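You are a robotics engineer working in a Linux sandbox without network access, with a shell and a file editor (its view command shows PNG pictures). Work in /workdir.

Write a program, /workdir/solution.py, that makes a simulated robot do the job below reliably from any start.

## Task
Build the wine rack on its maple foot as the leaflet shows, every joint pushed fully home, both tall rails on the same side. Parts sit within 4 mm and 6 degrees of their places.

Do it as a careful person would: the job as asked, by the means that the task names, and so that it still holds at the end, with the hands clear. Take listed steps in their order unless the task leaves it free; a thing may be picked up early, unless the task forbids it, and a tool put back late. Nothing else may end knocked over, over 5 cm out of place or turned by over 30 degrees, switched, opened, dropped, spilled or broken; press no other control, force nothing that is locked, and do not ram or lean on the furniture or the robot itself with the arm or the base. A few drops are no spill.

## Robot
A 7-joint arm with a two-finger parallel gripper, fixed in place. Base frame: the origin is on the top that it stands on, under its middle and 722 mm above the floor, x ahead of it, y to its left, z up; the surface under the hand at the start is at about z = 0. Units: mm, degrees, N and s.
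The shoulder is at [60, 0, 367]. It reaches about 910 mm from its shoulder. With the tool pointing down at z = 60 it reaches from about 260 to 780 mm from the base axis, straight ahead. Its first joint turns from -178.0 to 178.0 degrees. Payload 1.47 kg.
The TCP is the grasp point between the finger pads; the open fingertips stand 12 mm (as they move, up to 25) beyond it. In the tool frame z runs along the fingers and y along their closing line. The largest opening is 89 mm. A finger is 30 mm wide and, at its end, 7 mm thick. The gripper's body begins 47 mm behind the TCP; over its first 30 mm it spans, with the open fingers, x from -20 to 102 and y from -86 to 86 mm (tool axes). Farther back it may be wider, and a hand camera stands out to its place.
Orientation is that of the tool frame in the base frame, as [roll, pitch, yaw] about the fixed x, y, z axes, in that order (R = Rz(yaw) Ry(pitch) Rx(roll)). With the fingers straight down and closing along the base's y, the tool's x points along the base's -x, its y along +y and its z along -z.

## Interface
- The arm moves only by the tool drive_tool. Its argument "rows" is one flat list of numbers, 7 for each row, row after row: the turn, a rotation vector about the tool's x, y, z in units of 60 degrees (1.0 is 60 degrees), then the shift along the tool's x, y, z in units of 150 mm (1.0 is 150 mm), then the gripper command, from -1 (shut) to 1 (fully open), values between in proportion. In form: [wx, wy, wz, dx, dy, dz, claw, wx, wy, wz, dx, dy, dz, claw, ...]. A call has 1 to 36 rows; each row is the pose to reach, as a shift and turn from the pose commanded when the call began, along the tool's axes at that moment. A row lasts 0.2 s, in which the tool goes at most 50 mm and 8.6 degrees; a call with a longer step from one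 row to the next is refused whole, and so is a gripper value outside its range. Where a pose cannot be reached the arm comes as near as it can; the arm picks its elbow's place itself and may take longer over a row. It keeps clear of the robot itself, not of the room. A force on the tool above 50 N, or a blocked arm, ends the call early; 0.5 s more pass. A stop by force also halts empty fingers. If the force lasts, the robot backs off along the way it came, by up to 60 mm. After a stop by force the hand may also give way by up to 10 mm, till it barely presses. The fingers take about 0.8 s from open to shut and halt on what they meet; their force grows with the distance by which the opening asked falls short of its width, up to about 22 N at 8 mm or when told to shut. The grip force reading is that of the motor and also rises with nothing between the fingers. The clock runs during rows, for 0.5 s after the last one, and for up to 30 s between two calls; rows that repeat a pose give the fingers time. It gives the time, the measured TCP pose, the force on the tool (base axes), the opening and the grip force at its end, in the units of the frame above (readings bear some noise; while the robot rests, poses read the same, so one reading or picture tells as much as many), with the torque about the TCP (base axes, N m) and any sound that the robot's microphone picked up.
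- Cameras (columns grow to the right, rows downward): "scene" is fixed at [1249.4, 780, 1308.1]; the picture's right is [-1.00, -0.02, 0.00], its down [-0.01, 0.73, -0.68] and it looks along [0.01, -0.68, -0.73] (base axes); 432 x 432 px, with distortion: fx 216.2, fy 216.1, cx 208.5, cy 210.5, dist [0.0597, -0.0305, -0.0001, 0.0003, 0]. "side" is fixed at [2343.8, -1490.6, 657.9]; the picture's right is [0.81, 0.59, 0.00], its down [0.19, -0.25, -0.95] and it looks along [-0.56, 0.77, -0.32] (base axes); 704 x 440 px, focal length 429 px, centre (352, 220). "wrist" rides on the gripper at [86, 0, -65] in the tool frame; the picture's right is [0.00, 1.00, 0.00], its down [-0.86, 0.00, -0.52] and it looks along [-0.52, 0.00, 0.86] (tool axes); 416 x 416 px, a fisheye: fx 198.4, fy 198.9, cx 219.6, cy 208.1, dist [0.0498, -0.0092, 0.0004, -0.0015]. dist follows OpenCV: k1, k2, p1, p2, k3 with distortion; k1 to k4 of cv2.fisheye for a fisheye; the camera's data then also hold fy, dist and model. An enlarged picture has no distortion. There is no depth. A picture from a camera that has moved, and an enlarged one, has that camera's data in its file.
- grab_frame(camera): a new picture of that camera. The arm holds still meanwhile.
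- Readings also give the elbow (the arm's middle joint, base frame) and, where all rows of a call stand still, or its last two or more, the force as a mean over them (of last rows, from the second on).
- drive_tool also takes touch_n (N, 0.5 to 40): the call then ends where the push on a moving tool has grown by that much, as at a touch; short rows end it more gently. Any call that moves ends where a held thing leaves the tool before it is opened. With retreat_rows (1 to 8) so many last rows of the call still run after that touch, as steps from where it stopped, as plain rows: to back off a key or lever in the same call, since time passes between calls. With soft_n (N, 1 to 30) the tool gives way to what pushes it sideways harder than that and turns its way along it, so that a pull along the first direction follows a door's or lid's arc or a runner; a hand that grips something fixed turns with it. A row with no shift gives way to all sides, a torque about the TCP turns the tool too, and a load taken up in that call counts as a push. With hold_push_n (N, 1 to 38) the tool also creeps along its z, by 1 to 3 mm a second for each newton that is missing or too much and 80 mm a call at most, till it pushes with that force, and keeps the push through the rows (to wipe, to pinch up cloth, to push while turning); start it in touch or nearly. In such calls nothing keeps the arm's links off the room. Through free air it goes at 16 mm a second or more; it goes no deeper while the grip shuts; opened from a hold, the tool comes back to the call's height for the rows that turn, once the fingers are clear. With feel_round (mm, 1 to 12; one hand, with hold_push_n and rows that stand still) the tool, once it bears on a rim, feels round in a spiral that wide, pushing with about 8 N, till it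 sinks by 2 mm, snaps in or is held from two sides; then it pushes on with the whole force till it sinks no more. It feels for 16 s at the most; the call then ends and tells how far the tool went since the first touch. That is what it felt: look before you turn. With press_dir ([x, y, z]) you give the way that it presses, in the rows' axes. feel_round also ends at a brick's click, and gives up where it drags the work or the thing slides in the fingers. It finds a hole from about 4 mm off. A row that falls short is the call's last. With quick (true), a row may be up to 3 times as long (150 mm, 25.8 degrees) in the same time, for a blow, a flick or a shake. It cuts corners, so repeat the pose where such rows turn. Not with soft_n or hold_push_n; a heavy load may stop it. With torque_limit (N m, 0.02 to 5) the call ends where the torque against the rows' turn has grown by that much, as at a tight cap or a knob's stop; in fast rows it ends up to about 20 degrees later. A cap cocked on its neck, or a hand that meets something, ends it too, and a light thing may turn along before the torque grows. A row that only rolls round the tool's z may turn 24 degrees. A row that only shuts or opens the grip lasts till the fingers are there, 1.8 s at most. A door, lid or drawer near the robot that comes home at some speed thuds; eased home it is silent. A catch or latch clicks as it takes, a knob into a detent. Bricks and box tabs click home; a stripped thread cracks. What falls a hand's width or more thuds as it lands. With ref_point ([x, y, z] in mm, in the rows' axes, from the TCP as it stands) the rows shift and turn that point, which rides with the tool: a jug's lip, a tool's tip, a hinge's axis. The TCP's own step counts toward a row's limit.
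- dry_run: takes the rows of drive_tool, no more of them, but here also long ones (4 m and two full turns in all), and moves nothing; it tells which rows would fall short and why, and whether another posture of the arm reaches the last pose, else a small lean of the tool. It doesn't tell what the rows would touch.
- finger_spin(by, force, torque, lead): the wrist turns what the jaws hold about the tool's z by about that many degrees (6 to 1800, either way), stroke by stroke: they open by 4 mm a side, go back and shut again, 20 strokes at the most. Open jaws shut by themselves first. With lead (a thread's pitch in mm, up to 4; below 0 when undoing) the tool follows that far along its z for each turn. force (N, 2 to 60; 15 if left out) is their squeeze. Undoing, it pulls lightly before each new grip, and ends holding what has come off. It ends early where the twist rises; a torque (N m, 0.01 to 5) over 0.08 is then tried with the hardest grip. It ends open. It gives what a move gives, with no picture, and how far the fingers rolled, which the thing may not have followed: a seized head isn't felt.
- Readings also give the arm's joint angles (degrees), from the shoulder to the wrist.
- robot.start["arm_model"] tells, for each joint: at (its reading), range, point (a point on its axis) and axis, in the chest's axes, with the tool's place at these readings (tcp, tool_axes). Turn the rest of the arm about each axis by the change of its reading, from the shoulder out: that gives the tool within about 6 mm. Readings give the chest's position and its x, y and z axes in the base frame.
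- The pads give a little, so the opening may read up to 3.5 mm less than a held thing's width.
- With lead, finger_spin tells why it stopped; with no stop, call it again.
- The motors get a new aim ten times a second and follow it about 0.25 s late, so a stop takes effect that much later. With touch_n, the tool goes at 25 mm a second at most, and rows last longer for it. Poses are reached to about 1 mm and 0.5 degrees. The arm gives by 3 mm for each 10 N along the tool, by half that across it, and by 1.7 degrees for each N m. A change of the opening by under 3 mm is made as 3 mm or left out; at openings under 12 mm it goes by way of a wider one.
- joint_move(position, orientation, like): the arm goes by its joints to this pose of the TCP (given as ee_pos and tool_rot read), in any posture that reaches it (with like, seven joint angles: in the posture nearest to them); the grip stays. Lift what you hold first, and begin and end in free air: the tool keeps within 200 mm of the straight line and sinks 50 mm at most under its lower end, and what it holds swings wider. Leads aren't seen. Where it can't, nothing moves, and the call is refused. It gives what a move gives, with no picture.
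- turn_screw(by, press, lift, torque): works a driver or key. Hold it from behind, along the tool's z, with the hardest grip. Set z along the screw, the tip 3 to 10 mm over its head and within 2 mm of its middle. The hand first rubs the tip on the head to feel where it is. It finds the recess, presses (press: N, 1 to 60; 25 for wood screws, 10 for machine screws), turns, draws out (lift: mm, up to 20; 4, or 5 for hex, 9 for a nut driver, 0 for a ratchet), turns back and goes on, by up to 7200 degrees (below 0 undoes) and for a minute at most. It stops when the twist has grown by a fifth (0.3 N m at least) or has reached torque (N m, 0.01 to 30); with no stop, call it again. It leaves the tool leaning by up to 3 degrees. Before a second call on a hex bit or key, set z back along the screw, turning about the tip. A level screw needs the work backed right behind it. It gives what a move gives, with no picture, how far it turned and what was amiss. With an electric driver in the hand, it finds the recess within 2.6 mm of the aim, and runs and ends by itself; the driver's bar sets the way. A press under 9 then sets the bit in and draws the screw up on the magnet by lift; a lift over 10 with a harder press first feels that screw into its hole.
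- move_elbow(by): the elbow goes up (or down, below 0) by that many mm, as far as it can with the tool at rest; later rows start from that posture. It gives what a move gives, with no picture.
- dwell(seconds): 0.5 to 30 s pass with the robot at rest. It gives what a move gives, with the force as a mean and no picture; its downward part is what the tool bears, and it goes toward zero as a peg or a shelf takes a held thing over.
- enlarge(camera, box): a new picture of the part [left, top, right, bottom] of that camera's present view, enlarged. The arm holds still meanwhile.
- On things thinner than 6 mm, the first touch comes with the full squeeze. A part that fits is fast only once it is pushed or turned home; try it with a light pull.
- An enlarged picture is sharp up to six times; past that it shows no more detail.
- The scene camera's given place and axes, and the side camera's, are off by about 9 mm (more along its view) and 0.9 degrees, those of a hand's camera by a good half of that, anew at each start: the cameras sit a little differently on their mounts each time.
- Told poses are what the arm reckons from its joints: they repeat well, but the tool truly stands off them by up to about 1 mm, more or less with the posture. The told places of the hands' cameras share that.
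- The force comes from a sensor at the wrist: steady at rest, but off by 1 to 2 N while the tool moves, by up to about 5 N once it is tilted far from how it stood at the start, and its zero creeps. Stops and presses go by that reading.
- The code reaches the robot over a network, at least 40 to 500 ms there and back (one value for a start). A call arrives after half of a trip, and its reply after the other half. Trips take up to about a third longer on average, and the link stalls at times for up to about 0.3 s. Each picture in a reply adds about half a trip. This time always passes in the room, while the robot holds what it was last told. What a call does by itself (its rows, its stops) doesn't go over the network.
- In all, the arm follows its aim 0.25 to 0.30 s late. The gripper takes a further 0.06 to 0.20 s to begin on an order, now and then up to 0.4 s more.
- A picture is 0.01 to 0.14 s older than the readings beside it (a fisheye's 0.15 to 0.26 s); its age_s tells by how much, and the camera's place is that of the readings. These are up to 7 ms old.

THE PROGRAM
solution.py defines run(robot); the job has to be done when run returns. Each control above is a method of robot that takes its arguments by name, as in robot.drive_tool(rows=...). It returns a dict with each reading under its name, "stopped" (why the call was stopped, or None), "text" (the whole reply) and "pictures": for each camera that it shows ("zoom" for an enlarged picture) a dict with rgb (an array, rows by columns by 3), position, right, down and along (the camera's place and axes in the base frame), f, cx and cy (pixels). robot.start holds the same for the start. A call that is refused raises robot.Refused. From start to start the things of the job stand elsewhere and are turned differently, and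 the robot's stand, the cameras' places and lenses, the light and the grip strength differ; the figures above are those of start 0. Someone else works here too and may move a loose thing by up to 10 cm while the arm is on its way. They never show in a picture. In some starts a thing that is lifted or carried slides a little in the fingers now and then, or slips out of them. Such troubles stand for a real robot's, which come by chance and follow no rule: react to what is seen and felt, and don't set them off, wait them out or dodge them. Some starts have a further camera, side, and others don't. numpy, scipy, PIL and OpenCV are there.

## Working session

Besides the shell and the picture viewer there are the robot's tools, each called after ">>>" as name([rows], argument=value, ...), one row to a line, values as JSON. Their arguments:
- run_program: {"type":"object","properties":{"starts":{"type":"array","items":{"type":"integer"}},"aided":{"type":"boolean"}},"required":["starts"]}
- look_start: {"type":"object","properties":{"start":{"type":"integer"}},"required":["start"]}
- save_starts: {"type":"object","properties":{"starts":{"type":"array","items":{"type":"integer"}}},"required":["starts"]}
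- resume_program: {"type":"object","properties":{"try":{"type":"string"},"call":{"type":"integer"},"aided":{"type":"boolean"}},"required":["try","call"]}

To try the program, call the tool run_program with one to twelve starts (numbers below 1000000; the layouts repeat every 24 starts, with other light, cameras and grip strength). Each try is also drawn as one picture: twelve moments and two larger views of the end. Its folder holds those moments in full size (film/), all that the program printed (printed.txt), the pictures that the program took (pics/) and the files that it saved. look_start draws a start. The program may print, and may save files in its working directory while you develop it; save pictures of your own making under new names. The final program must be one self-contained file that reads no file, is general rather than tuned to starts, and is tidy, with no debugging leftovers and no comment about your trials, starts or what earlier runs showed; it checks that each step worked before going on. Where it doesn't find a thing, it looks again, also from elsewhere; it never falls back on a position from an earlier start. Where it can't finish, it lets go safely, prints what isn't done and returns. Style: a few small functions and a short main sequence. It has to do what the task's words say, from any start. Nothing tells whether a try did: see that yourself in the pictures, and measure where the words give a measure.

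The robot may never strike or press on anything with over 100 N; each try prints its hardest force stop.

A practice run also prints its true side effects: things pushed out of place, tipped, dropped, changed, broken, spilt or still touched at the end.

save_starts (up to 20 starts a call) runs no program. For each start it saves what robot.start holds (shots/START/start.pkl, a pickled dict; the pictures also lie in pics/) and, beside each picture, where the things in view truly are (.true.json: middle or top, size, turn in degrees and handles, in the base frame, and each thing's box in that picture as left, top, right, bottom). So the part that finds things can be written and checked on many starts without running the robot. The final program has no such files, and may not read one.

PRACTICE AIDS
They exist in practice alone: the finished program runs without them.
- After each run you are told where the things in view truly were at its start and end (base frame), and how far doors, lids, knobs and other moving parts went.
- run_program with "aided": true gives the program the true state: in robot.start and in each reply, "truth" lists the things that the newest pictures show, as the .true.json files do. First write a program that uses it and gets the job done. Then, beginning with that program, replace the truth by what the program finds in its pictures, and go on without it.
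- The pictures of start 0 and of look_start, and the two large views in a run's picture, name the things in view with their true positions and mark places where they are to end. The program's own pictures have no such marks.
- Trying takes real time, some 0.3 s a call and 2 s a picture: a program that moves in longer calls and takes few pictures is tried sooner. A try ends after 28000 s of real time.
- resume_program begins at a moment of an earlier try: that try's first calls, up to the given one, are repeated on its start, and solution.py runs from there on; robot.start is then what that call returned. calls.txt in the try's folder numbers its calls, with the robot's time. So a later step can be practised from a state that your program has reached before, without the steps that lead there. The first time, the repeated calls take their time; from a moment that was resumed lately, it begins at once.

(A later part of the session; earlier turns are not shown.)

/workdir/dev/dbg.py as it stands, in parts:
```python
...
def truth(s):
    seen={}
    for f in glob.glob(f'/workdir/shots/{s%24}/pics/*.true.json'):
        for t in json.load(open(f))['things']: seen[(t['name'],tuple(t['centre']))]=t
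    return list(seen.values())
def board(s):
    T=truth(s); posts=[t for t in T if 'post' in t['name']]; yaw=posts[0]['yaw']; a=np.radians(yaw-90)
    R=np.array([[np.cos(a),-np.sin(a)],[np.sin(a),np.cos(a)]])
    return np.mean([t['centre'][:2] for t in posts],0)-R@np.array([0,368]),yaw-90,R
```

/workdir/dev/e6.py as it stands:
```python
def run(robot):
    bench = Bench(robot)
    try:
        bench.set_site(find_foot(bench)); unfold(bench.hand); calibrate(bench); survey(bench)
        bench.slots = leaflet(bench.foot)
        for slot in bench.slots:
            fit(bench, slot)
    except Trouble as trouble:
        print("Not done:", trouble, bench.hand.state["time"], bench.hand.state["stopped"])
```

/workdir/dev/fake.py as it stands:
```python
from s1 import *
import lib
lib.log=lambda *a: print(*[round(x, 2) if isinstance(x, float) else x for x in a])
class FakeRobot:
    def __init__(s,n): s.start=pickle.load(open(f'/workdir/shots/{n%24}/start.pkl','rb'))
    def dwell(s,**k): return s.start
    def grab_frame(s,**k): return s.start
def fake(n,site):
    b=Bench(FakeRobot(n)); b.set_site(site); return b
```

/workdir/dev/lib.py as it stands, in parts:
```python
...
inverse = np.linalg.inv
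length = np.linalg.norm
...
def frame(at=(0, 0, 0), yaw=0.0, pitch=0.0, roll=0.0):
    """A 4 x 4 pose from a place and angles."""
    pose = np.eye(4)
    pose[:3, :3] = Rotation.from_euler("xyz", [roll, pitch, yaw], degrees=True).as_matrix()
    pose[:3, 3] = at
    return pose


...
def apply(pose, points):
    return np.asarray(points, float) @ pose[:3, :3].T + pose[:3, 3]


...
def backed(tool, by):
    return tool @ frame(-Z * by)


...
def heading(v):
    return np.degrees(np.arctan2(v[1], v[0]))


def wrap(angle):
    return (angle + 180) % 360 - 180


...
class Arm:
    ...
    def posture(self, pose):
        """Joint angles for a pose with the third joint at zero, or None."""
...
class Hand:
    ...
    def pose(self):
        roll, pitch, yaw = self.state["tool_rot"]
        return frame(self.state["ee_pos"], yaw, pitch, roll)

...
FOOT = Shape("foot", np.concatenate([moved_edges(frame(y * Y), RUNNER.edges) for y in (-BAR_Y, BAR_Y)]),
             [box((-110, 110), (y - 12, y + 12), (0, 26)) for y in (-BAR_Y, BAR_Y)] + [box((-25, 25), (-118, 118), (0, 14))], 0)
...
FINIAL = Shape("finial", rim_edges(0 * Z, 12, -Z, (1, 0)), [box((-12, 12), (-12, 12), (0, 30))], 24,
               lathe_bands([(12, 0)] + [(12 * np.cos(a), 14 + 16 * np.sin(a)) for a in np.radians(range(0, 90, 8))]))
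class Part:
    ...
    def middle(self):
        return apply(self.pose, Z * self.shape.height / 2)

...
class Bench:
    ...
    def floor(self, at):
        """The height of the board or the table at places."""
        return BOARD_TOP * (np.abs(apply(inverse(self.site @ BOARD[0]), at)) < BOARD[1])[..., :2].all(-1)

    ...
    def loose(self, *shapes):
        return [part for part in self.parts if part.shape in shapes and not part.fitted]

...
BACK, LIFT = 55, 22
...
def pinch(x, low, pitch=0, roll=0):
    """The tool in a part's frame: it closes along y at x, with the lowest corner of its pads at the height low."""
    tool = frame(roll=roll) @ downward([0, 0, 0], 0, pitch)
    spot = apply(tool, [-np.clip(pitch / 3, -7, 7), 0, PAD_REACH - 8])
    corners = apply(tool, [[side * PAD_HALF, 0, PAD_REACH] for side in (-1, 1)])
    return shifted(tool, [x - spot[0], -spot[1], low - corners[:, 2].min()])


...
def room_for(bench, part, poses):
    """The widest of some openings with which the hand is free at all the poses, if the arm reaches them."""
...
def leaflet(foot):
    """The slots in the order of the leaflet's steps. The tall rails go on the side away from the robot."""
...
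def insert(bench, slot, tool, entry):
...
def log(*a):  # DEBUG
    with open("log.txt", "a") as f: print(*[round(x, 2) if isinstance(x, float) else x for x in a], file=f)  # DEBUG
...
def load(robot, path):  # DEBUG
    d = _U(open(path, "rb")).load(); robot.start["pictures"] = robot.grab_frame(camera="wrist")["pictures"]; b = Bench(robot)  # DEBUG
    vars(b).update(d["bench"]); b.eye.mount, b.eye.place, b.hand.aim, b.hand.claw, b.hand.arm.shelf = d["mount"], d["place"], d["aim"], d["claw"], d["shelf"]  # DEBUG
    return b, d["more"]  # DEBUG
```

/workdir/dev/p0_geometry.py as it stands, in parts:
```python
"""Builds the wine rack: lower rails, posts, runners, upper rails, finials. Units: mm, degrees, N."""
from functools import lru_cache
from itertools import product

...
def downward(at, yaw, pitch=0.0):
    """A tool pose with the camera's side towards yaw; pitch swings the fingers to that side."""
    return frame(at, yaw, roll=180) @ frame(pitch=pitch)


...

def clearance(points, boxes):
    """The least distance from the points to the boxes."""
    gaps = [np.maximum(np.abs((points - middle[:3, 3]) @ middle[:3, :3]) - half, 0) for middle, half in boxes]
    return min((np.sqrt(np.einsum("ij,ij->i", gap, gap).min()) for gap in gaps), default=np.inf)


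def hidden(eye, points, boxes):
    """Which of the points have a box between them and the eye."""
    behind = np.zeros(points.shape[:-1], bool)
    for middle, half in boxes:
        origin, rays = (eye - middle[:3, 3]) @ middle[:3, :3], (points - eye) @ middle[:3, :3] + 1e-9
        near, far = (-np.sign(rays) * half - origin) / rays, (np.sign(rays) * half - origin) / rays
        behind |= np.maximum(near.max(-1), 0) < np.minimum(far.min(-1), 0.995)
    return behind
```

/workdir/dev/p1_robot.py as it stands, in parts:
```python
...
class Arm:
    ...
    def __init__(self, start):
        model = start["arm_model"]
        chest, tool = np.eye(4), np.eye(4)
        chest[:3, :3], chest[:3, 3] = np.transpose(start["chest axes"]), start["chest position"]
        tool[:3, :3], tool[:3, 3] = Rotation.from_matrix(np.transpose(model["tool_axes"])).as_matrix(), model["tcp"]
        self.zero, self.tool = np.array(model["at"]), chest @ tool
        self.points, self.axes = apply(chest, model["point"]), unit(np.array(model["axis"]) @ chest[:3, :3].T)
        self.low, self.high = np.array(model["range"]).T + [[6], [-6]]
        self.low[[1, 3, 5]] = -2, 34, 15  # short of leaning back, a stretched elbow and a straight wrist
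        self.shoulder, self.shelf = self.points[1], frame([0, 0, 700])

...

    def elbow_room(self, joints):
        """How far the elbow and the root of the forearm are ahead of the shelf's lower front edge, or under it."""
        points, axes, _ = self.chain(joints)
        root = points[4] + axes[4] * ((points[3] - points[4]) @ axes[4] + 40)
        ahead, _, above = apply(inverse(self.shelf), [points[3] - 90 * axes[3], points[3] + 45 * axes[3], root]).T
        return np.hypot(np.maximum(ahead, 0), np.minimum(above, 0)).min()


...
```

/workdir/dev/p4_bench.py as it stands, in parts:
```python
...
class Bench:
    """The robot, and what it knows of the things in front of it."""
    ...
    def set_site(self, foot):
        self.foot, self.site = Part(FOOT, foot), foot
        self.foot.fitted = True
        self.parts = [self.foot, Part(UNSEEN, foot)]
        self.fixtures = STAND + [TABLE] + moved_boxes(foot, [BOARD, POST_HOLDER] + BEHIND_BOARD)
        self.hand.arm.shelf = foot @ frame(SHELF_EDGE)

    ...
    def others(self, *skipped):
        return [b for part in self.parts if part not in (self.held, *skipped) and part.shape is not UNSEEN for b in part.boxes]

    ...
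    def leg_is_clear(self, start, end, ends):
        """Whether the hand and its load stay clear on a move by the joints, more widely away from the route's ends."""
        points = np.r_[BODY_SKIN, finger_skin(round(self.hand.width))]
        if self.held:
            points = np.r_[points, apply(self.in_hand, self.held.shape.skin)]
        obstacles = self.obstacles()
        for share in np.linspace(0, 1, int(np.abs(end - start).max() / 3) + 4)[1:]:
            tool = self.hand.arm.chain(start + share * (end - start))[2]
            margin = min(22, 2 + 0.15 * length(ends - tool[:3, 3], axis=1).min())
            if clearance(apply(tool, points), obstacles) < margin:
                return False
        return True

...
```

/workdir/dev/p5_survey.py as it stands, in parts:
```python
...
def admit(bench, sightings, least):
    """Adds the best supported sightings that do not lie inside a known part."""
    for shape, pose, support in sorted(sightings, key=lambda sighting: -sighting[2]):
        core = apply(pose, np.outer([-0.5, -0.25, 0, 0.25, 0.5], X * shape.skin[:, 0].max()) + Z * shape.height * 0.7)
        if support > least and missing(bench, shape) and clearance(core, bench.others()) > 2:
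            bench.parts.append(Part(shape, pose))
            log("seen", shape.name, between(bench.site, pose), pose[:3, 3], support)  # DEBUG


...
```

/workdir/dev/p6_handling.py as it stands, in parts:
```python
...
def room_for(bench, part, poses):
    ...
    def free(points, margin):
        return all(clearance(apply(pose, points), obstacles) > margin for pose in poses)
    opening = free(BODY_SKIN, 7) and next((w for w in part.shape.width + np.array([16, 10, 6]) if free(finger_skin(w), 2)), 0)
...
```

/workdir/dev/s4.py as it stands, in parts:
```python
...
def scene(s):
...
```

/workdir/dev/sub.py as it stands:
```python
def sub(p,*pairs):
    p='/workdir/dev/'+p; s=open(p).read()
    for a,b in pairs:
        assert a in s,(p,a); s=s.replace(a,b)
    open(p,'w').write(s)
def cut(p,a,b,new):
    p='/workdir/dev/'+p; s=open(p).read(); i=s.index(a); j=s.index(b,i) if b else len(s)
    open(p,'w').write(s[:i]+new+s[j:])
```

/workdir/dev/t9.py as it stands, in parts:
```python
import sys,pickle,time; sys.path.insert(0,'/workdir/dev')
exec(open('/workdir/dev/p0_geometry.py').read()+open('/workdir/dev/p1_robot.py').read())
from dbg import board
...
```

```bash
cd /workdir/dev; cat > /tmp/q.py <<'E'
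import sys; sys.path.insert(0,'/workdir/dev')
from s4 import *
print(FakeRobot(0).start['arm_model']['range'])
for s in (0,13,16,18,20,21,23,14,7):
    b=scene(s); b.parts=[p for p in b.parts if p.shape in (FOOT,FINIAL)]
    for slot in leaflet(b.foot)[:10]:
        slot.part=Part(slot.shape,slot.seat); b.parts.append(slot.part); slot.part.fitted=True
    b.hand.arm.low[5]=-60; b.hand.arm.high[3]=177
    p=min(b.loose(FINIAL),key=lambda p:length(p.middle-[60,0,0])); at=p.middle*[1,1,0]+Z*b.floor(p.middle)
    bearing=heading(at-[60,0,0]); print(s,p.middle.round(),p.upright,'axis rel',round(wrap(heading(p.pose[:3,2])-bearing)))
    for pitch in (-30,-20,-10,0,10,20,30):
        row='';js=[]
        for yaw in range(-180,180,15):
            t=frame(at,bearing+yaw)@pinch(0,3,pitch)
            ik=all(b.hand.arm.posture(q) is not None for q in (t,backed(t,BACK)))
            row+='#' if ik and room_for(b,p,[t,backed(t,BACK)]) else '+' if ik else '.'
            if row[-1]=='#': js.append(b.hand.arm.posture(t)[[1,3,4,5]].round().astype(int).tolist())
        print('   ',f'{pitch:4d}',row[:12],row[12],row[13:],*js[::max(1,len(js)//3)][:4])
E
python3 /tmp/q.py
```

```text
[[-175.0, 175.0], [-116.0, 118.0], [-175.0, 175.0], [-3.0, 181.0], [-175.0, 175.0], [-95.0, 178.0], [-175.0, 175.0]]
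0 [ 156. -116.   12.] False axis rel 75
     -30 ...........+ + +###++..... [18, 164, -24, 28] [18, 165, -37, 28] [18, 166, -51, 27]
     -20 ............ . ...........
     -10 ............ . ...........
       0 ............ . ...........
      10 ............ . ...........
      20 ............ . ...........
      30 ............ . ...........
13 [185.  20.  12.] False axis rel -100
     -30 .......+++++ # ##+++...... [17, 167, 0, 25] [17, 168, -13, 25] [17, 168, -26, 25]
     -20 ............ . ...........
     -10 ............ . ...........
       0 ............ . ...........
      10 ............ . ...........
      20 ............ . ...........
      30 ............ . ...........
16 [ 190. -194.   12.] False axis rel -50
     -30 .......+++++ + ++++#++++.. [21, 156, -57, 32]
     -20 ..........++ + ++++#+..... [18, 160, -67, 21]
     -10 ..+......... . ...........
       0 ............ . ...........
      10 ............ . .+.........
      20 ............ . ...........
      30 ............ . ...........
18 [ 188. -101.   12.] False axis rel -80
     -30 .........+++ # ###+++..... [19, 161, 0, 30] [19, 161, -11, 30] [19, 162, -23, 29] [19, 163, -36, 29]
     -20 ............ + ##......... [15, 170, -20, 16] [15, 169, -38, 16]
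     -10 ............ . ...........
       0 ............ . ...........
      10 ............ . ...........
      20 ............ . ...........
      30 ............ . ...........
20 [183. -11.  12.] False axis rel -59
     -30 ........++#+ + +##++...... [17, 168, 27, 25] [17, 168, -27, 25] [17, 169, -40, 25]
     -20 ............ . ...........
     -10 ............ . ...........
       0 ............ . ...........
      10 ............ . ...........
      20 ............ . ...........
      30 ............ . ...........
21 [ 160. -110.   12.] False axis rel -147
     -30 ...........+ + +###++..... [18, 164, -24, 28] [18, 165, -37, 27] [18, 166, -51, 27]
     -20 ............ . ...........
     -10 ............ . ...........
       0 ............ . ...........
      10 ............ . ...........
      20 ............ . ...........
      30 ............ . ...........
23 [ 189. -173.   12.] False axis rel 134
     -30 .......+++++ + ++++++++...
     -20 ...........+ + +++++......
     -10 ............ . ...........
       0 ............ . ...........
      10 ............ . ...........
      20 ............ . ...........
      30 ............ . ...........
14 [ 201. -234.   15.] True axis rel 59
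     -30 .....+++++++ + +++++++++..
     -20 .......+++++ + +++++++....
     -10 ..++.......+ + +++........
       0 ............ . ...........
      10 ...........+ . .++........
      20 ....++++.... . ......++...
      30 ............ . ...........
7 [255.  58.  27.] True axis rel -17
     -30 ........++++ + ######..... [19, 154, -9, 36] [18, 157, -30, 34] [16, 162, -56, 31]
     -20 ...........+ # ###........ [14, 163, 0, 23] [14, 163, -12, 23] [13, 164, -24, 22] [13, 165, -38, 22]
     -10 ............ . ...........
       0 ............ . ...........
      10 ............ . ...........
      20 ............ . ...........
      30 ............ . ...........
```

```bash
cd /workdir/dev; tail -12 ../runs/033_start2/log.txt | cut -c1-200; python3 - <<'E'
from s4 import *
for s in range(24):
    c,yaw,R=dbg.board(s); site=frame([*(c+R@[-30,0]),12],yaw)
    out=[]
    for t in dbg.truth(s):
        if 'finial' in t['name'] or 'board' in t['name'] or 'leaflet' in t['name']: continue
        p=apply(inverse(site),t['centre'])
        std=(abs(p[0]-30)<1.5 and min(abs(p[1]-y) for y in (-195,-251,-307,-363,190,247))<1.5) or 'post' in t['name'] and abs(p[1]-368)<1.5 or 'foot' in t['name'] and length(p[:2])<1.5
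        if not std: out.append(f"{t['name'][:12]}({p[0]:.0f},{p[1]:.0f},z{t['centre'][2]:.0f} yaw {wrap(t['yaw']-yaw):.0f} size {t.get('size')})")
    if out: print(s,*out)
E
ls ../runs/017_start13/pics | grep png | tr '\n' ' '
```

```text
inspect low rail [-0.59 -1.45 -0.58  0.    0.   -0.34] 0.85
in hand [-1.37  0.64  0.34 -0.   -0.    0.28] 0.9 [-1.42  0.64  0.38  0.   -0.01  0.28] 0.89
support runner [ 1.37 -0.2   0.28 -0.   -0.01 -0.05] 0.88
support runner [-0.04 -0.49  0.33 -0.   -0.01 -0.07] 0.95
correction [ 1.04  1.33  0.99  0.07 -0.   -0.11]
above [-0.18  0.05  0.27  0.04  0.01  0.28] [ 0.5 -0.9 -0.9] [0.05, 0.06, 0.03]
entered [-0.41 -0.28 -0.06 -0.07  0.2  -0.06] [ 0.3 -0.9 -1. ] [0.12, 0.1, 0.05] None
down (0, 0) -0.25 [-0.37 -0.68  0.07 -0.12  0.2   0.03] [ 0.  -0.7  0.6] [0.1, 0.09, 0.04] stopped in row 1: 
pushed -0.25 [ 0.  -0.3  0.4]
verify [ 0.17  0.38  0.28 -0.11  0.12 -0.16] 0.93
0 notched mapl(1,187,z25 yaw -91 size [24.0, 220.0, 26.0])
1 low scallope(58,-275,z35 yaw -180 size [306.0, 12.0, 46.0]) notched mapl(183,87,z25 yaw 172 size [24.0, 220.0, 26.0]) notched mapl(-17,202,z25 yaw 80 size [24.0, 220.0, 26.0])
3 notched mapl(175,78,z25 yaw 170 size [24.0, 220.0, 26.0])
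8 low scallope(27,-280,z35 yaw 0 size [306.0, 12.0, 46.0]) notched mapl(101,295,z25 yaw -85 size [24.0, 220.0, 26.0])
9 notched mapl(7,235,z25 yaw 90 size [24.0, 220.0, 26.0])
10 notched mapl(-44,187,z25 yaw 96 size [24.0, 220.0, 26.0])
13 low scallope(44,-377,z37 yaw -9 size [306.0, 12.0, 46.0])
19 notched mapl(209,194,z13 yaw 178 size [24.0, 220.0, 26.0])
20 notched mapl(85,308,z25 yaw -80 size [24.0, 220.0, 26.0])
000_scene.png 000_side.png 000_wrist.png 002_wrist.png 004_wrist.png 012_zoom.png 013_zoom.png 017_zoom.png 018_zoom.png 022_zoom.png 023_zoom.png 026_zoom.png 028_zoom.png 031_wrist.png 032_zoom.png 036_wrist.png 039_wrist.png 043_wrist.png 046_wrist.png 050_wrist.png 054_wrist.png 
```

```bash
cd /workdir/dev; python3 - <<'E'
import cv2,numpy as np
r='/workdir/runs/017_start13/pics/'
ims=[cv2.resize(cv2.imread(r+f),(620,620),interpolation=cv2.INTER_CUBIC) for f in ('031_wrist.png','032_zoom.png','036_wrist.png')]
cv2.imwrite('/tmp/m.png',np.hstack(ims))
E
grep -h -A12 '"low scall' ../shots/13/pics/000_wrist.true.json | tr -d ' \n' | cut -c1-700; python3 -c "
import json
print([t for t in json.load(open('/workdir/shots/13/pics/000_scene.true.json'))['things'] if 'low' in t['name']])"
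```

```text
{"time_s":0.0,"things":[{"name":"tallnotchedrail","centre":[375.0,-585.0,45.0],"size":[306.0,12.0,66.0],"yaw":180.0,"tilt":0,"foot_top_z":[12.0,78.0],"box":[-16,98,33,203]},{"name":"lowscallopedrail","centre":[375.0,-641.0,35.0],"size":[306.0,12.0,46.0],"yaw":180.0,"tilt":0,"foot_top_z":[12.0,58.0],"box":[-16,163,0,200]},{"name":"notchedmaplerunner","centre":[375.0,-200.0,25.0],"size":[24.0,220.0,26.0],"yaw":90.0,"tilt":0,"foot_top_z":[12.0,38.0],"box":[72,38,147,174]},{"name":"tallnotchedrail","centre":[375.0,-697.0,45.0],"size":[306.0,12.0,66.0],"yaw":180.0,"tilt":0,"foot_top_z":[12.0,78.0],"box":[-16,166,-3,203]},{"name":"lowscallopedrail","centre":[389.0,-767.0,37.0],"size":[306.0,12.0,4
[{'name': 'low scalloped rail', 'centre': [375.0, -641.0, 35.0], 'size': [306.0, 12.0, 46.0], 'yaw': 180.0, 'tilt': 0, 'foot_top_z': [12.0, 58.0], 'box': [52, 195, 80, 210]}, {'name': 'low scalloped rail', 'centre': [389.0, -767.0, 37.0], 'size': [306.0, 12.0, 46.0], 'yaw': -9.0, 'tilt': 1, 'foot_top_z': [12.0, 62.0], 'box': [40, 200, 62, 219]}]
```

View /tmp/m.png

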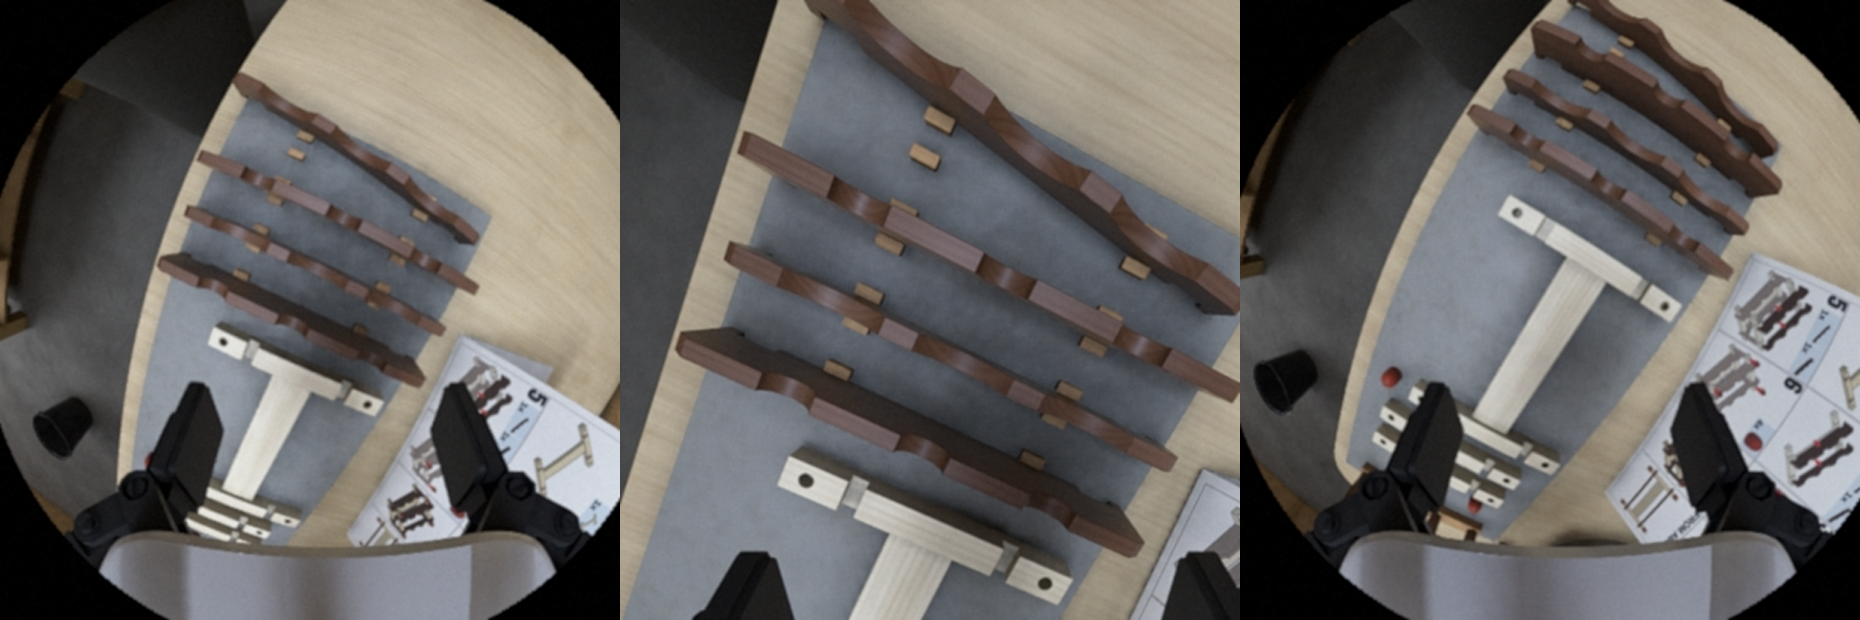

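```bash
cd /workdir/dev; cat > st.py <<'E'
import sys,glob,re,collections,numpy as np
S=collections.defaultdict(list)
for r in sys.argv[1:]:
  for f in glob.glob(f'/workdir/runs/{r}*/log.txt'):
    cur=''
    for l in open(f):
        if l.startswith('====='): cur=l.split('[')[0][6:].strip()
        m=re.match(r'(inspect|in hand|support|verify|seen)([a-z ]*)\[(.*?)\](.*)',l)
        if m:
            v=np.array(m[3].split(),float); nums=re.sub(r'\[.*?\]','',m[4]).split()
            S[(m[1],m[2].strip() if m[1] in('seen','inspect') else cur+'/'+m[2].strip())].append((float(nums[0]),np.abs(v[:2]).max(),v[2],np.abs(v[3:]).max()))
for k in sorted(S):
    a=np.array(S[k]); print(k,len(a),'sup',np.sort(a[:,0])[:4],np.median(a[:,0]),*([] if k[0]=='seen' else ['xy',a[:,1].max(),'z',a[:,2].min(),a[:,2].max(),'rot',a[:,3].max()]))
E
python3 st.py 032
```

```text
('in hand', 'finial/') 6 sup [0.87 0.88 0.96 0.96] 0.96 xy 0.4 z -0.21 0.46 rot 0.01
('in hand', 'low rail/') 8 sup [0.93 0.93 0.94 0.94] 0.945 xy 1.38 z -0.86 0.91 rot 0.23
('in hand', 'post/') 23 sup [0.73 0.75 0.75 0.78] 0.89 xy 1.11 z -0.57 0.82 rot 0.18
('in hand', 'runner/') 9 sup [0.92 0.93 0.93 0.94] 0.98 xy 0.9 z -1.22 1.29 rot 0.54
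('in hand', 'tall rail/') 10 sup [0.91 0.91 0.91 0.92] 0.925 xy 0.62 z -1.03 0.83 rot 0.43
('inspect', 'finial') 7 sup [0.04 0.93 0.93 0.93] 0.93 xy 1.96 z -0.36 0.11 rot 0.0
('inspect', 'low rail') 8 sup [0.91 0.94 0.94 0.95] 0.955 xy 1.44 z -0.65 0.44 rot 0.19
('inspect', 'post') 23 sup [0.84 0.87 0.88 0.88] 0.91 xy 2.02 z 0.11 0.89 rot 0.0
('inspect', 'runner') 10 sup [0.23 0.98 0.98 0.98] 0.98 xy 1.1 z -0.2 0.79 rot 0.6
('inspect', 'tall rail') 10 sup [0.93 0.95 0.95 0.96] 0.96 xy 1.29 z -0.02 0.81 rot 0.2
('seen', 'finial') 24 sup [0.55 0.63 0.7  0.74] 0.91
('seen', 'low rail') 12 sup [0.79 0.8  0.81 0.83] 0.845
('seen', 'post') 24 sup [0.69 0.71 0.76 0.76] 0.85
('seen', 'runner') 12 sup [0.94 0.94 0.95 0.95] 0.955
('seen', 'tall rail') 12 sup [0.87 0.87 0.88 0.89] 0.915
('support', 'finial/runner') 6 sup [0.86 0.94 0.95 0.95] 0.95 xy 1.18 z -0.34 0.18 rot 0.21
('support', 'low rail/foot') 6 sup [0.99 0.99 0.99 0.99] 0.99 xy 0.41 z 0.02 0.49 rot 0.09
('support', 'low rail/runner') 4 sup [0.   0.   0.98 0.99] 0.49 xy 0.74 z -0.29 0.0 rot 0.12
('support', 'post/foot') 23 sup [0.88 0.9  0.92 0.93] 0.97 xy 1.75 z -1.34 1.05 rot 0.32
('support', 'runner/foot') 9 sup [0.87 0.89 0.91 0.95] 0.97 xy 1.55 z 0.08 0.7 rot 0.13
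('support', 'tall rail/foot') 6 sup [0.96 0.96 0.98 0.99] 0.985 xy 0.22 z -0.26 0.11 rot 0.11
('support', 'tall rail/runner') 8 sup [0.88 0.88 0.95 0.96] 0.97 xy 1.33 z -0.83 0.11 rot 0.16
('verify', 'finial/') 6 sup [0.86 0.88 0.89 0.91] 0.9 xy 0.52 z 0.44 0.86 rot 0.1
('verify', 'low rail/') 8 sup [0.95 0.95 0.96 0.96] 0.96 xy 0.82 z -0.79 0.18 rot 0.24
('verify', 'post/') 22 sup [0.84 0.85 0.89 0.89] 0.91 xy 1.26 z 0.24 1.27 rot 0.4
('verify', 'runner/') 9 sup [0.96 0.97 0.97 0.98] 0.98 xy 0.96 z -0.75 0.78 rot 0.4
('verify', 'tall rail/') 10 sup [0.93 0.93 0.95 0.96] 0.975 xy 0.7 z -0.01 0.56 rot 0.2
```

```bash
cd /workdir/dev; mkdir -p old/v032 && cp p[0-9]_*.py e6.py old/v032/; python3 - <<'E'
from sub import *
cut('p0_geometry.py','def clearance','def hidden','''def clearance(points, boxes, most):
    """The least distance from the points to the boxes, up to a most that is of interest."""
    low, high = points.min(0), points.max(0)
    for middle, half in boxes:
        centre, axes = middle[:3, 3], middle[:3, :3]
        if (np.maximum(low - centre, centre - high) < np.abs(axes) @ half + most).all():
            gaps = np.maximum(np.abs((points - centre) @ axes) - half, 0)
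            most = min(most, np.sqrt(np.einsum("ij,ij->i", gaps, gaps).min()))
    return most


def clear(points, boxes, margin):
    return clearance(points, boxes, margin) >= margin


''')
sub('p0_geometry.py',('from functools import lru_cache\nfrom itertools import product','from collections import namedtuple\nfrom functools import lru_cache\nfrom itertools import accumulate, islice, product'))
cut('p1_robot.py','        self.low, self.high = ','    def elbow_room','''        self.twists = np.zeros((7, 4, 4))
        self.twists[:, :3, :3] = np.cross(np.eye(3), self.axes[:, None])
        self.twists[:, :3, 3] = np.cross(self.points, self.axes)
        self.low, self.high = np.array(model["range"]).T + [[5], [-5]]
        self.low[[1, 3, 5]] = -2, 32, -45  # short of leaning back, a stretched elbow and a wrist bent far back
        self.shoulder, self.shelf = self.points[1], frame([0, 0, 700])

    def chain(self, joints):
        """Each joint's point and axis, and the tool's pose."""
        angles = np.radians(joints - self.zero)[:, None, None]
        links = np.eye(4) + np.sin(angles) * self.twists + (1 - np.cos(angles)) * self.twists @ self.twists
        poses = np.array(list(accumulate(links, np.matmul)))
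        points, axes = (np.einsum("nij,nj->ni", poses[:, :3, :3], v) for v in (self.points, self.axes))
        return points + poses[:, :3, 3], axes, poses[-1] @ self.tool

    def posture(self, pose):
        """Joint angles for a pose with the upper arm and the forearm hardly twisted, or None."""
        bearing = heading(apply(pose, [0, 0, -230]) - self.shoulder)
        twist = np.clip(wrap(bearing - heading(pose[:3, 1]) - 90), -150, 150)
        joints, stiffness = np.array([bearing, 25, 0, 110, 0, 60, twist]), np.array([0, 0, 1, 0, 0.06, 0, 0]) / 2000
        for _ in range(25):
            points, axes, tool = self.chain(joints)
            miss = np.r_[pose[:3, 3] - tool[:3, 3], 200 * cv2.Rodrigues(pose[:3, :3] @ tool[:3, :3].T)[0].ravel()]
            slopes = np.radians(np.c_[np.cross(axes, tool[:3, 3] - points), 200 * axes])
            step = np.linalg.solve(slopes @ slopes.T + np.diag(stiffness + 5e-4), slopes @ miss - stiffness * joints)
            last, joints = joints, np.clip(joints + step * min(1, 25 / np.abs(step).max()), self.low, self.high)
            if np.abs(joints - last).max() < 0.2:
                break
        return joints if length(miss) < 1 and self.elbow_room(joints) > 50 else None

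''')
sub('p4_bench.py',("if clearance(apply(tool, points), obstacles) < margin:","if not clear(apply(tool, points), obstacles, margin):"))
sub('p5_survey.py',("clearance(core, bench.others()) > 2","clear(core, bench.others(), 2)"))
sub('p6_handling.py',("clearance(apply(pose, points), obstacles) > margin","clear(apply(pose, points), obstacles, margin)"))
sub('fake.py',("b=Bench(FakeRobot(n)); b.set_site(site); return b","""b=Bench(FakeRobot(n)); b.set_site(site); put(b,downward(apply(site,[60,40,300]),heading(site[:3,3]-[60,0,0]))); return b
def put(b,p,w=None):
    b.hand.aim=p; b.hand.state=dict(b.hand.state,ee_pos=p[:3,3],tool_rot=Rotation.from_matrix(p[:3,:3]).as_euler('xyz',degrees=True),grip_width=w or 40); b.hand.state['joint angles']=b.hand.arm.posture(p)"""))
E
./mk.sh dev/e6.py; sed -i 's/b.hand.arm.low\[5\]=-60; b.hand.arm.high\[3\]=177/pass/; s/\[\[1,3,4,5\]\]/[[1,2,3,4,5]]/' /tmp/q.py; time python3 /tmp/q.py
```

```text
[[-175.0, 175.0], [-116.0, 118.0], [-175.0, 175.0], [-3.0, 181.0], [-175.0, 175.0], [-95.0, 178.0], [-175.0, 175.0]]
0 [ 156. -116.   12.] False axis rel 75
     -30 ...........+ + +###++..... [18, -2, 164, -22, 28] [18, -2, 165, -35, 27] [18, -2, 166, -50, 27]
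     -20 ............ . ...........
     -10 ............ . ...........
       0 ............ . ...........
      10 ............ . ...........
      20 ............ . ...........
      30 ............ . ...........
13 [185.  20.  12.] False axis rel -100
     -30 .......+++++ # ##+++...... [17, 0, 167, 0, 25] [17, -1, 168, -12, 25] [17, -2, 168, -24, 25]
     -20 ............ . ...........
     -10 ............ . ...........
       0 ............ . ...........
      10 ............ . ...........
      20 ............ . ...........
      30 ............ . ...........
16 [ 190. -194.   12.] False axis rel -50
     -30 .......+++++ + ++++#++++.. [21, -2, 156, -56, 31]
     -20 ..........++ + ++++#+..... [18, -2, 160, -66, 20]
     -10 ............ . ...........
       0 ............ . ...........
      10 ............ . ...........
      20 ............ . ...........
      30 ............ . ...........
18 [ 188. -101.   12.] False axis rel -80
     -30 .........+++ # ###+++..... [19, 0, 161, 0, 30] [19, -1, 161, -10, 30] [19, -2, 162, -22, 29] [19, -2, 163, -34, 28]
     -20 ............ + ##......... [15, -2, 170, -17, 15] [15, -3, 169, -35, 16]
     -10 ............ . ...........
       0 ............ . ...........
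      10 ............ . ...........
      20 ............ . ...........
      30 ............ . ...........
20 [183. -11.  12.] False axis rel -59
     -30 ........++#+ + +##++...... [17, 2, 169, 25, 25] [17, -2, 169, -25, 25] [17, -2, 169, -39, 25]
     -20 ............ . ...........
     -10 ............ . ...........
       0 ............ . ...........
      10 ............ . ...........
      20 ............ . ...........
      30 ............ . ...........
21 [ 160. -110.   12.] False axis rel -147
     -30 ...........+ + +###++..... [18, -2, 164, -23, 27] [18, -2, 165, -36, 27] [18, -2, 167, -50, 27]
     -20 ............ . ...........
     -10 ............ . ...........
       0 ............ . ...........
      10 ............ . ...........
      20 ............ . ...........
      30 ............ . ...........
23 [ 189. -173.   12.] False axis rel 134
     -30 .......+++++ + ++++++++...
     -20 ...........+ + +++++......
     -10 ............ . ...........
       0 ............ . ...........
      10 ............ . ...........
      20 ............ . ...........
      30 ............ . ...........
14 [ 201. -234.   15.] True axis rel 59
     -30 .....+++++++ + +++++++++..
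     -20 .......+++++ + +++++++....
     -10 ..++.......+ + +++........
       0 ............ . ...........
      10 ..++.......+ . .++........
      20 ...+++++.... . ......+++..
      30 ...++++..... . ......+++..
7 [255.  58.  27.] True axis rel -17
     -30 ........++++ + ######..... [19, -1, 154, -9, 36] [18, -1, 157, -29, 34] [16, -2, 162, -56, 31]
     -20 ...........+ # ###........ [14, 0, 163, 0, 23] [14, -1, 163, -11, 23] [13, -2, 164, -23, 22] [13, -2, 165, -37, 21]
     -10 ............ . ...........
       0 ............ . ...........
      10 ............ . ...........
      20 ............ . ...........
      30 ............ . ...........
real	0m7.335s
user	0m6.778s
sys	0m0.126s
```

```bash
cd /workdir/dev; python3 - <<'E'
from s4 import *
b=scene(14); arm=b.hand.arm; er=arm.elbow_room; arm.elbow_room=lambda j:99
for at in ([201,-234,0],[255,58,12],[156,-116,0],[190,-194,0],[300,0,0]):
  at=np.array(at,float); bearing=heading(at-[60,0,0])
  for pitch in (10,0,-10,-20):
    for back in (0,55):
        j=arm.posture(backed(frame(at,bearing)@pinch(0,3,pitch),back)); print(at,pitch,back,j if j is None else (j.round(),round(er(j))),end=' | ')
    print()
print(arm.shelf)
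E
```

```text
[ 201. -234.    0.] 10 0 (array([-59.,  25.,  -0., 170.,   0., -25.,   0.]), 109) | [ 201. -234.    0.] 10 55 None | 
[ 201. -234.    0.] 0 0 (array([-59.,  21.,  -0., 165.,  -0.,  -5.,   0.]), 93) | [ 201. -234.    0.] 0 55 (array([-59.,   3.,   0., 168.,  -0.,   9.,   0.]), 44) | 
[ 201. -234.    0.] -10 0 (array([-59.,  20.,   0., 158.,   0.,  12.,   0.]), 90) | [ 201. -234.    0.] -10 55 (array([-59.,   7.,   0., 158.,   0.,  25.,   0.]), 52) | 
[ 201. -234.    0.] -20 0 (array([-59.,  23.,   0., 149.,   0.,  28.,   0.]), 100) | [ 201. -234.    0.] -20 55 (array([-59.,  14.,   0., 147.,   0.,  39.,   0.]), 70) | 
[255.  58.  12.] 10 0 None | [255.  58.  12.] 10 55 None | 
[255.  58.  12.] 0 0 None | [255.  58.  12.] 0 55 None | 
[255.  58.  12.] -10 0 (array([ 17.,  11.,  -0., 171.,  -0.,   7.,   0.]), 153) | [255.  58.  12.] -10 55 None | 
[255.  58.  12.] -20 0 (array([ 17.,  14.,   0., 163.,  -0.,  23.,  -0.]), 164) | [255.  58.  12.] -20 55 (array([ 17.,   2.,   0., 161.,  -0.,  37.,  -0.]), 105) | 
[ 156. -116.    0.] 10 0 None | [ 156. -116.    0.] 10 55 None | 
[ 156. -116.    0.] 0 0 None | [ 156. -116.    0.] 0 55 None | 
[ 156. -116.    0.] -10 0 None | [ 156. -116.    0.] -10 55 None | 
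[ 156. -116.    0.] -20 0 (array([-50.,  14.,   0., 172.,   0.,  14.,  -0.]), 86) | [ 156. -116.    0.] -20 55 None | 
[ 190. -194.    0.] 10 0 None | [ 190. -194.    0.] 10 55 None | 
[ 190. -194.    0.] 0 0 (array([-56.,  20.,  -0., 172.,   0., -11.,   0.]), 94) | [ 190. -194.    0.] 0 55 (array([-56.,  -2.,   0., 176.,  -0.,   6.,   0.]), 39) | 
[ 190. -194.    0.] -10 0 (array([-56.,  17.,   0., 165.,   0.,   8.,   0.]), 86) | [ 190. -194.    0.] -10 55 (array([-56.,   2.,   0., 166.,   0.,  22.,   0.]), 43) | 
[ 190. -194.    0.] -20 0 (array([-56.,  19.,   0., 157.,   0.,  24.,   0.]), 93) | [ 190. -194.    0.] -20 55 (array([-56.,   9.,   0., 155.,   0.,  36.,   0.]), 59) | 
[300.   0.   0.] 10 0 (array([  0.,  26.,  -0., 175.,   0., -32.,   0.]), 245) | [300.   0.   0.] 10 55 None | 
[300.   0.   0.] 0 0 (array([  0.,  20.,  -0., 170.,   0., -10.,   0.]), 212) | [300.   0.   0.] 0 55 (array([  0.,  -1.,   0., 174.,  -0.,   7.,   0.]), 106) | 
[300.   0.   0.] -10 0 (array([  0.,  18.,   0., 164.,   0.,   9.,   0.]), 201) | [300.   0.   0.] -10 55 (array([  0.,   3.,   0., 165.,   0.,  23.,   0.]), 124) | 
[300.   0.   0.] -20 0 (array([  0.,  20.,   0., 156.,   0.,  24.,  -0.]), 213) | [300.   0.   0.] -20 55 (array([  0.,   9.,   0., 154.,   0.,  36.,   0.]), 159) | 
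[[   1.    0.    0.   10.]
 [   0.    1.    0. -390.]
 [   0.    0.    1.  700.]
 [   0.    0.    0.    1.]]
```

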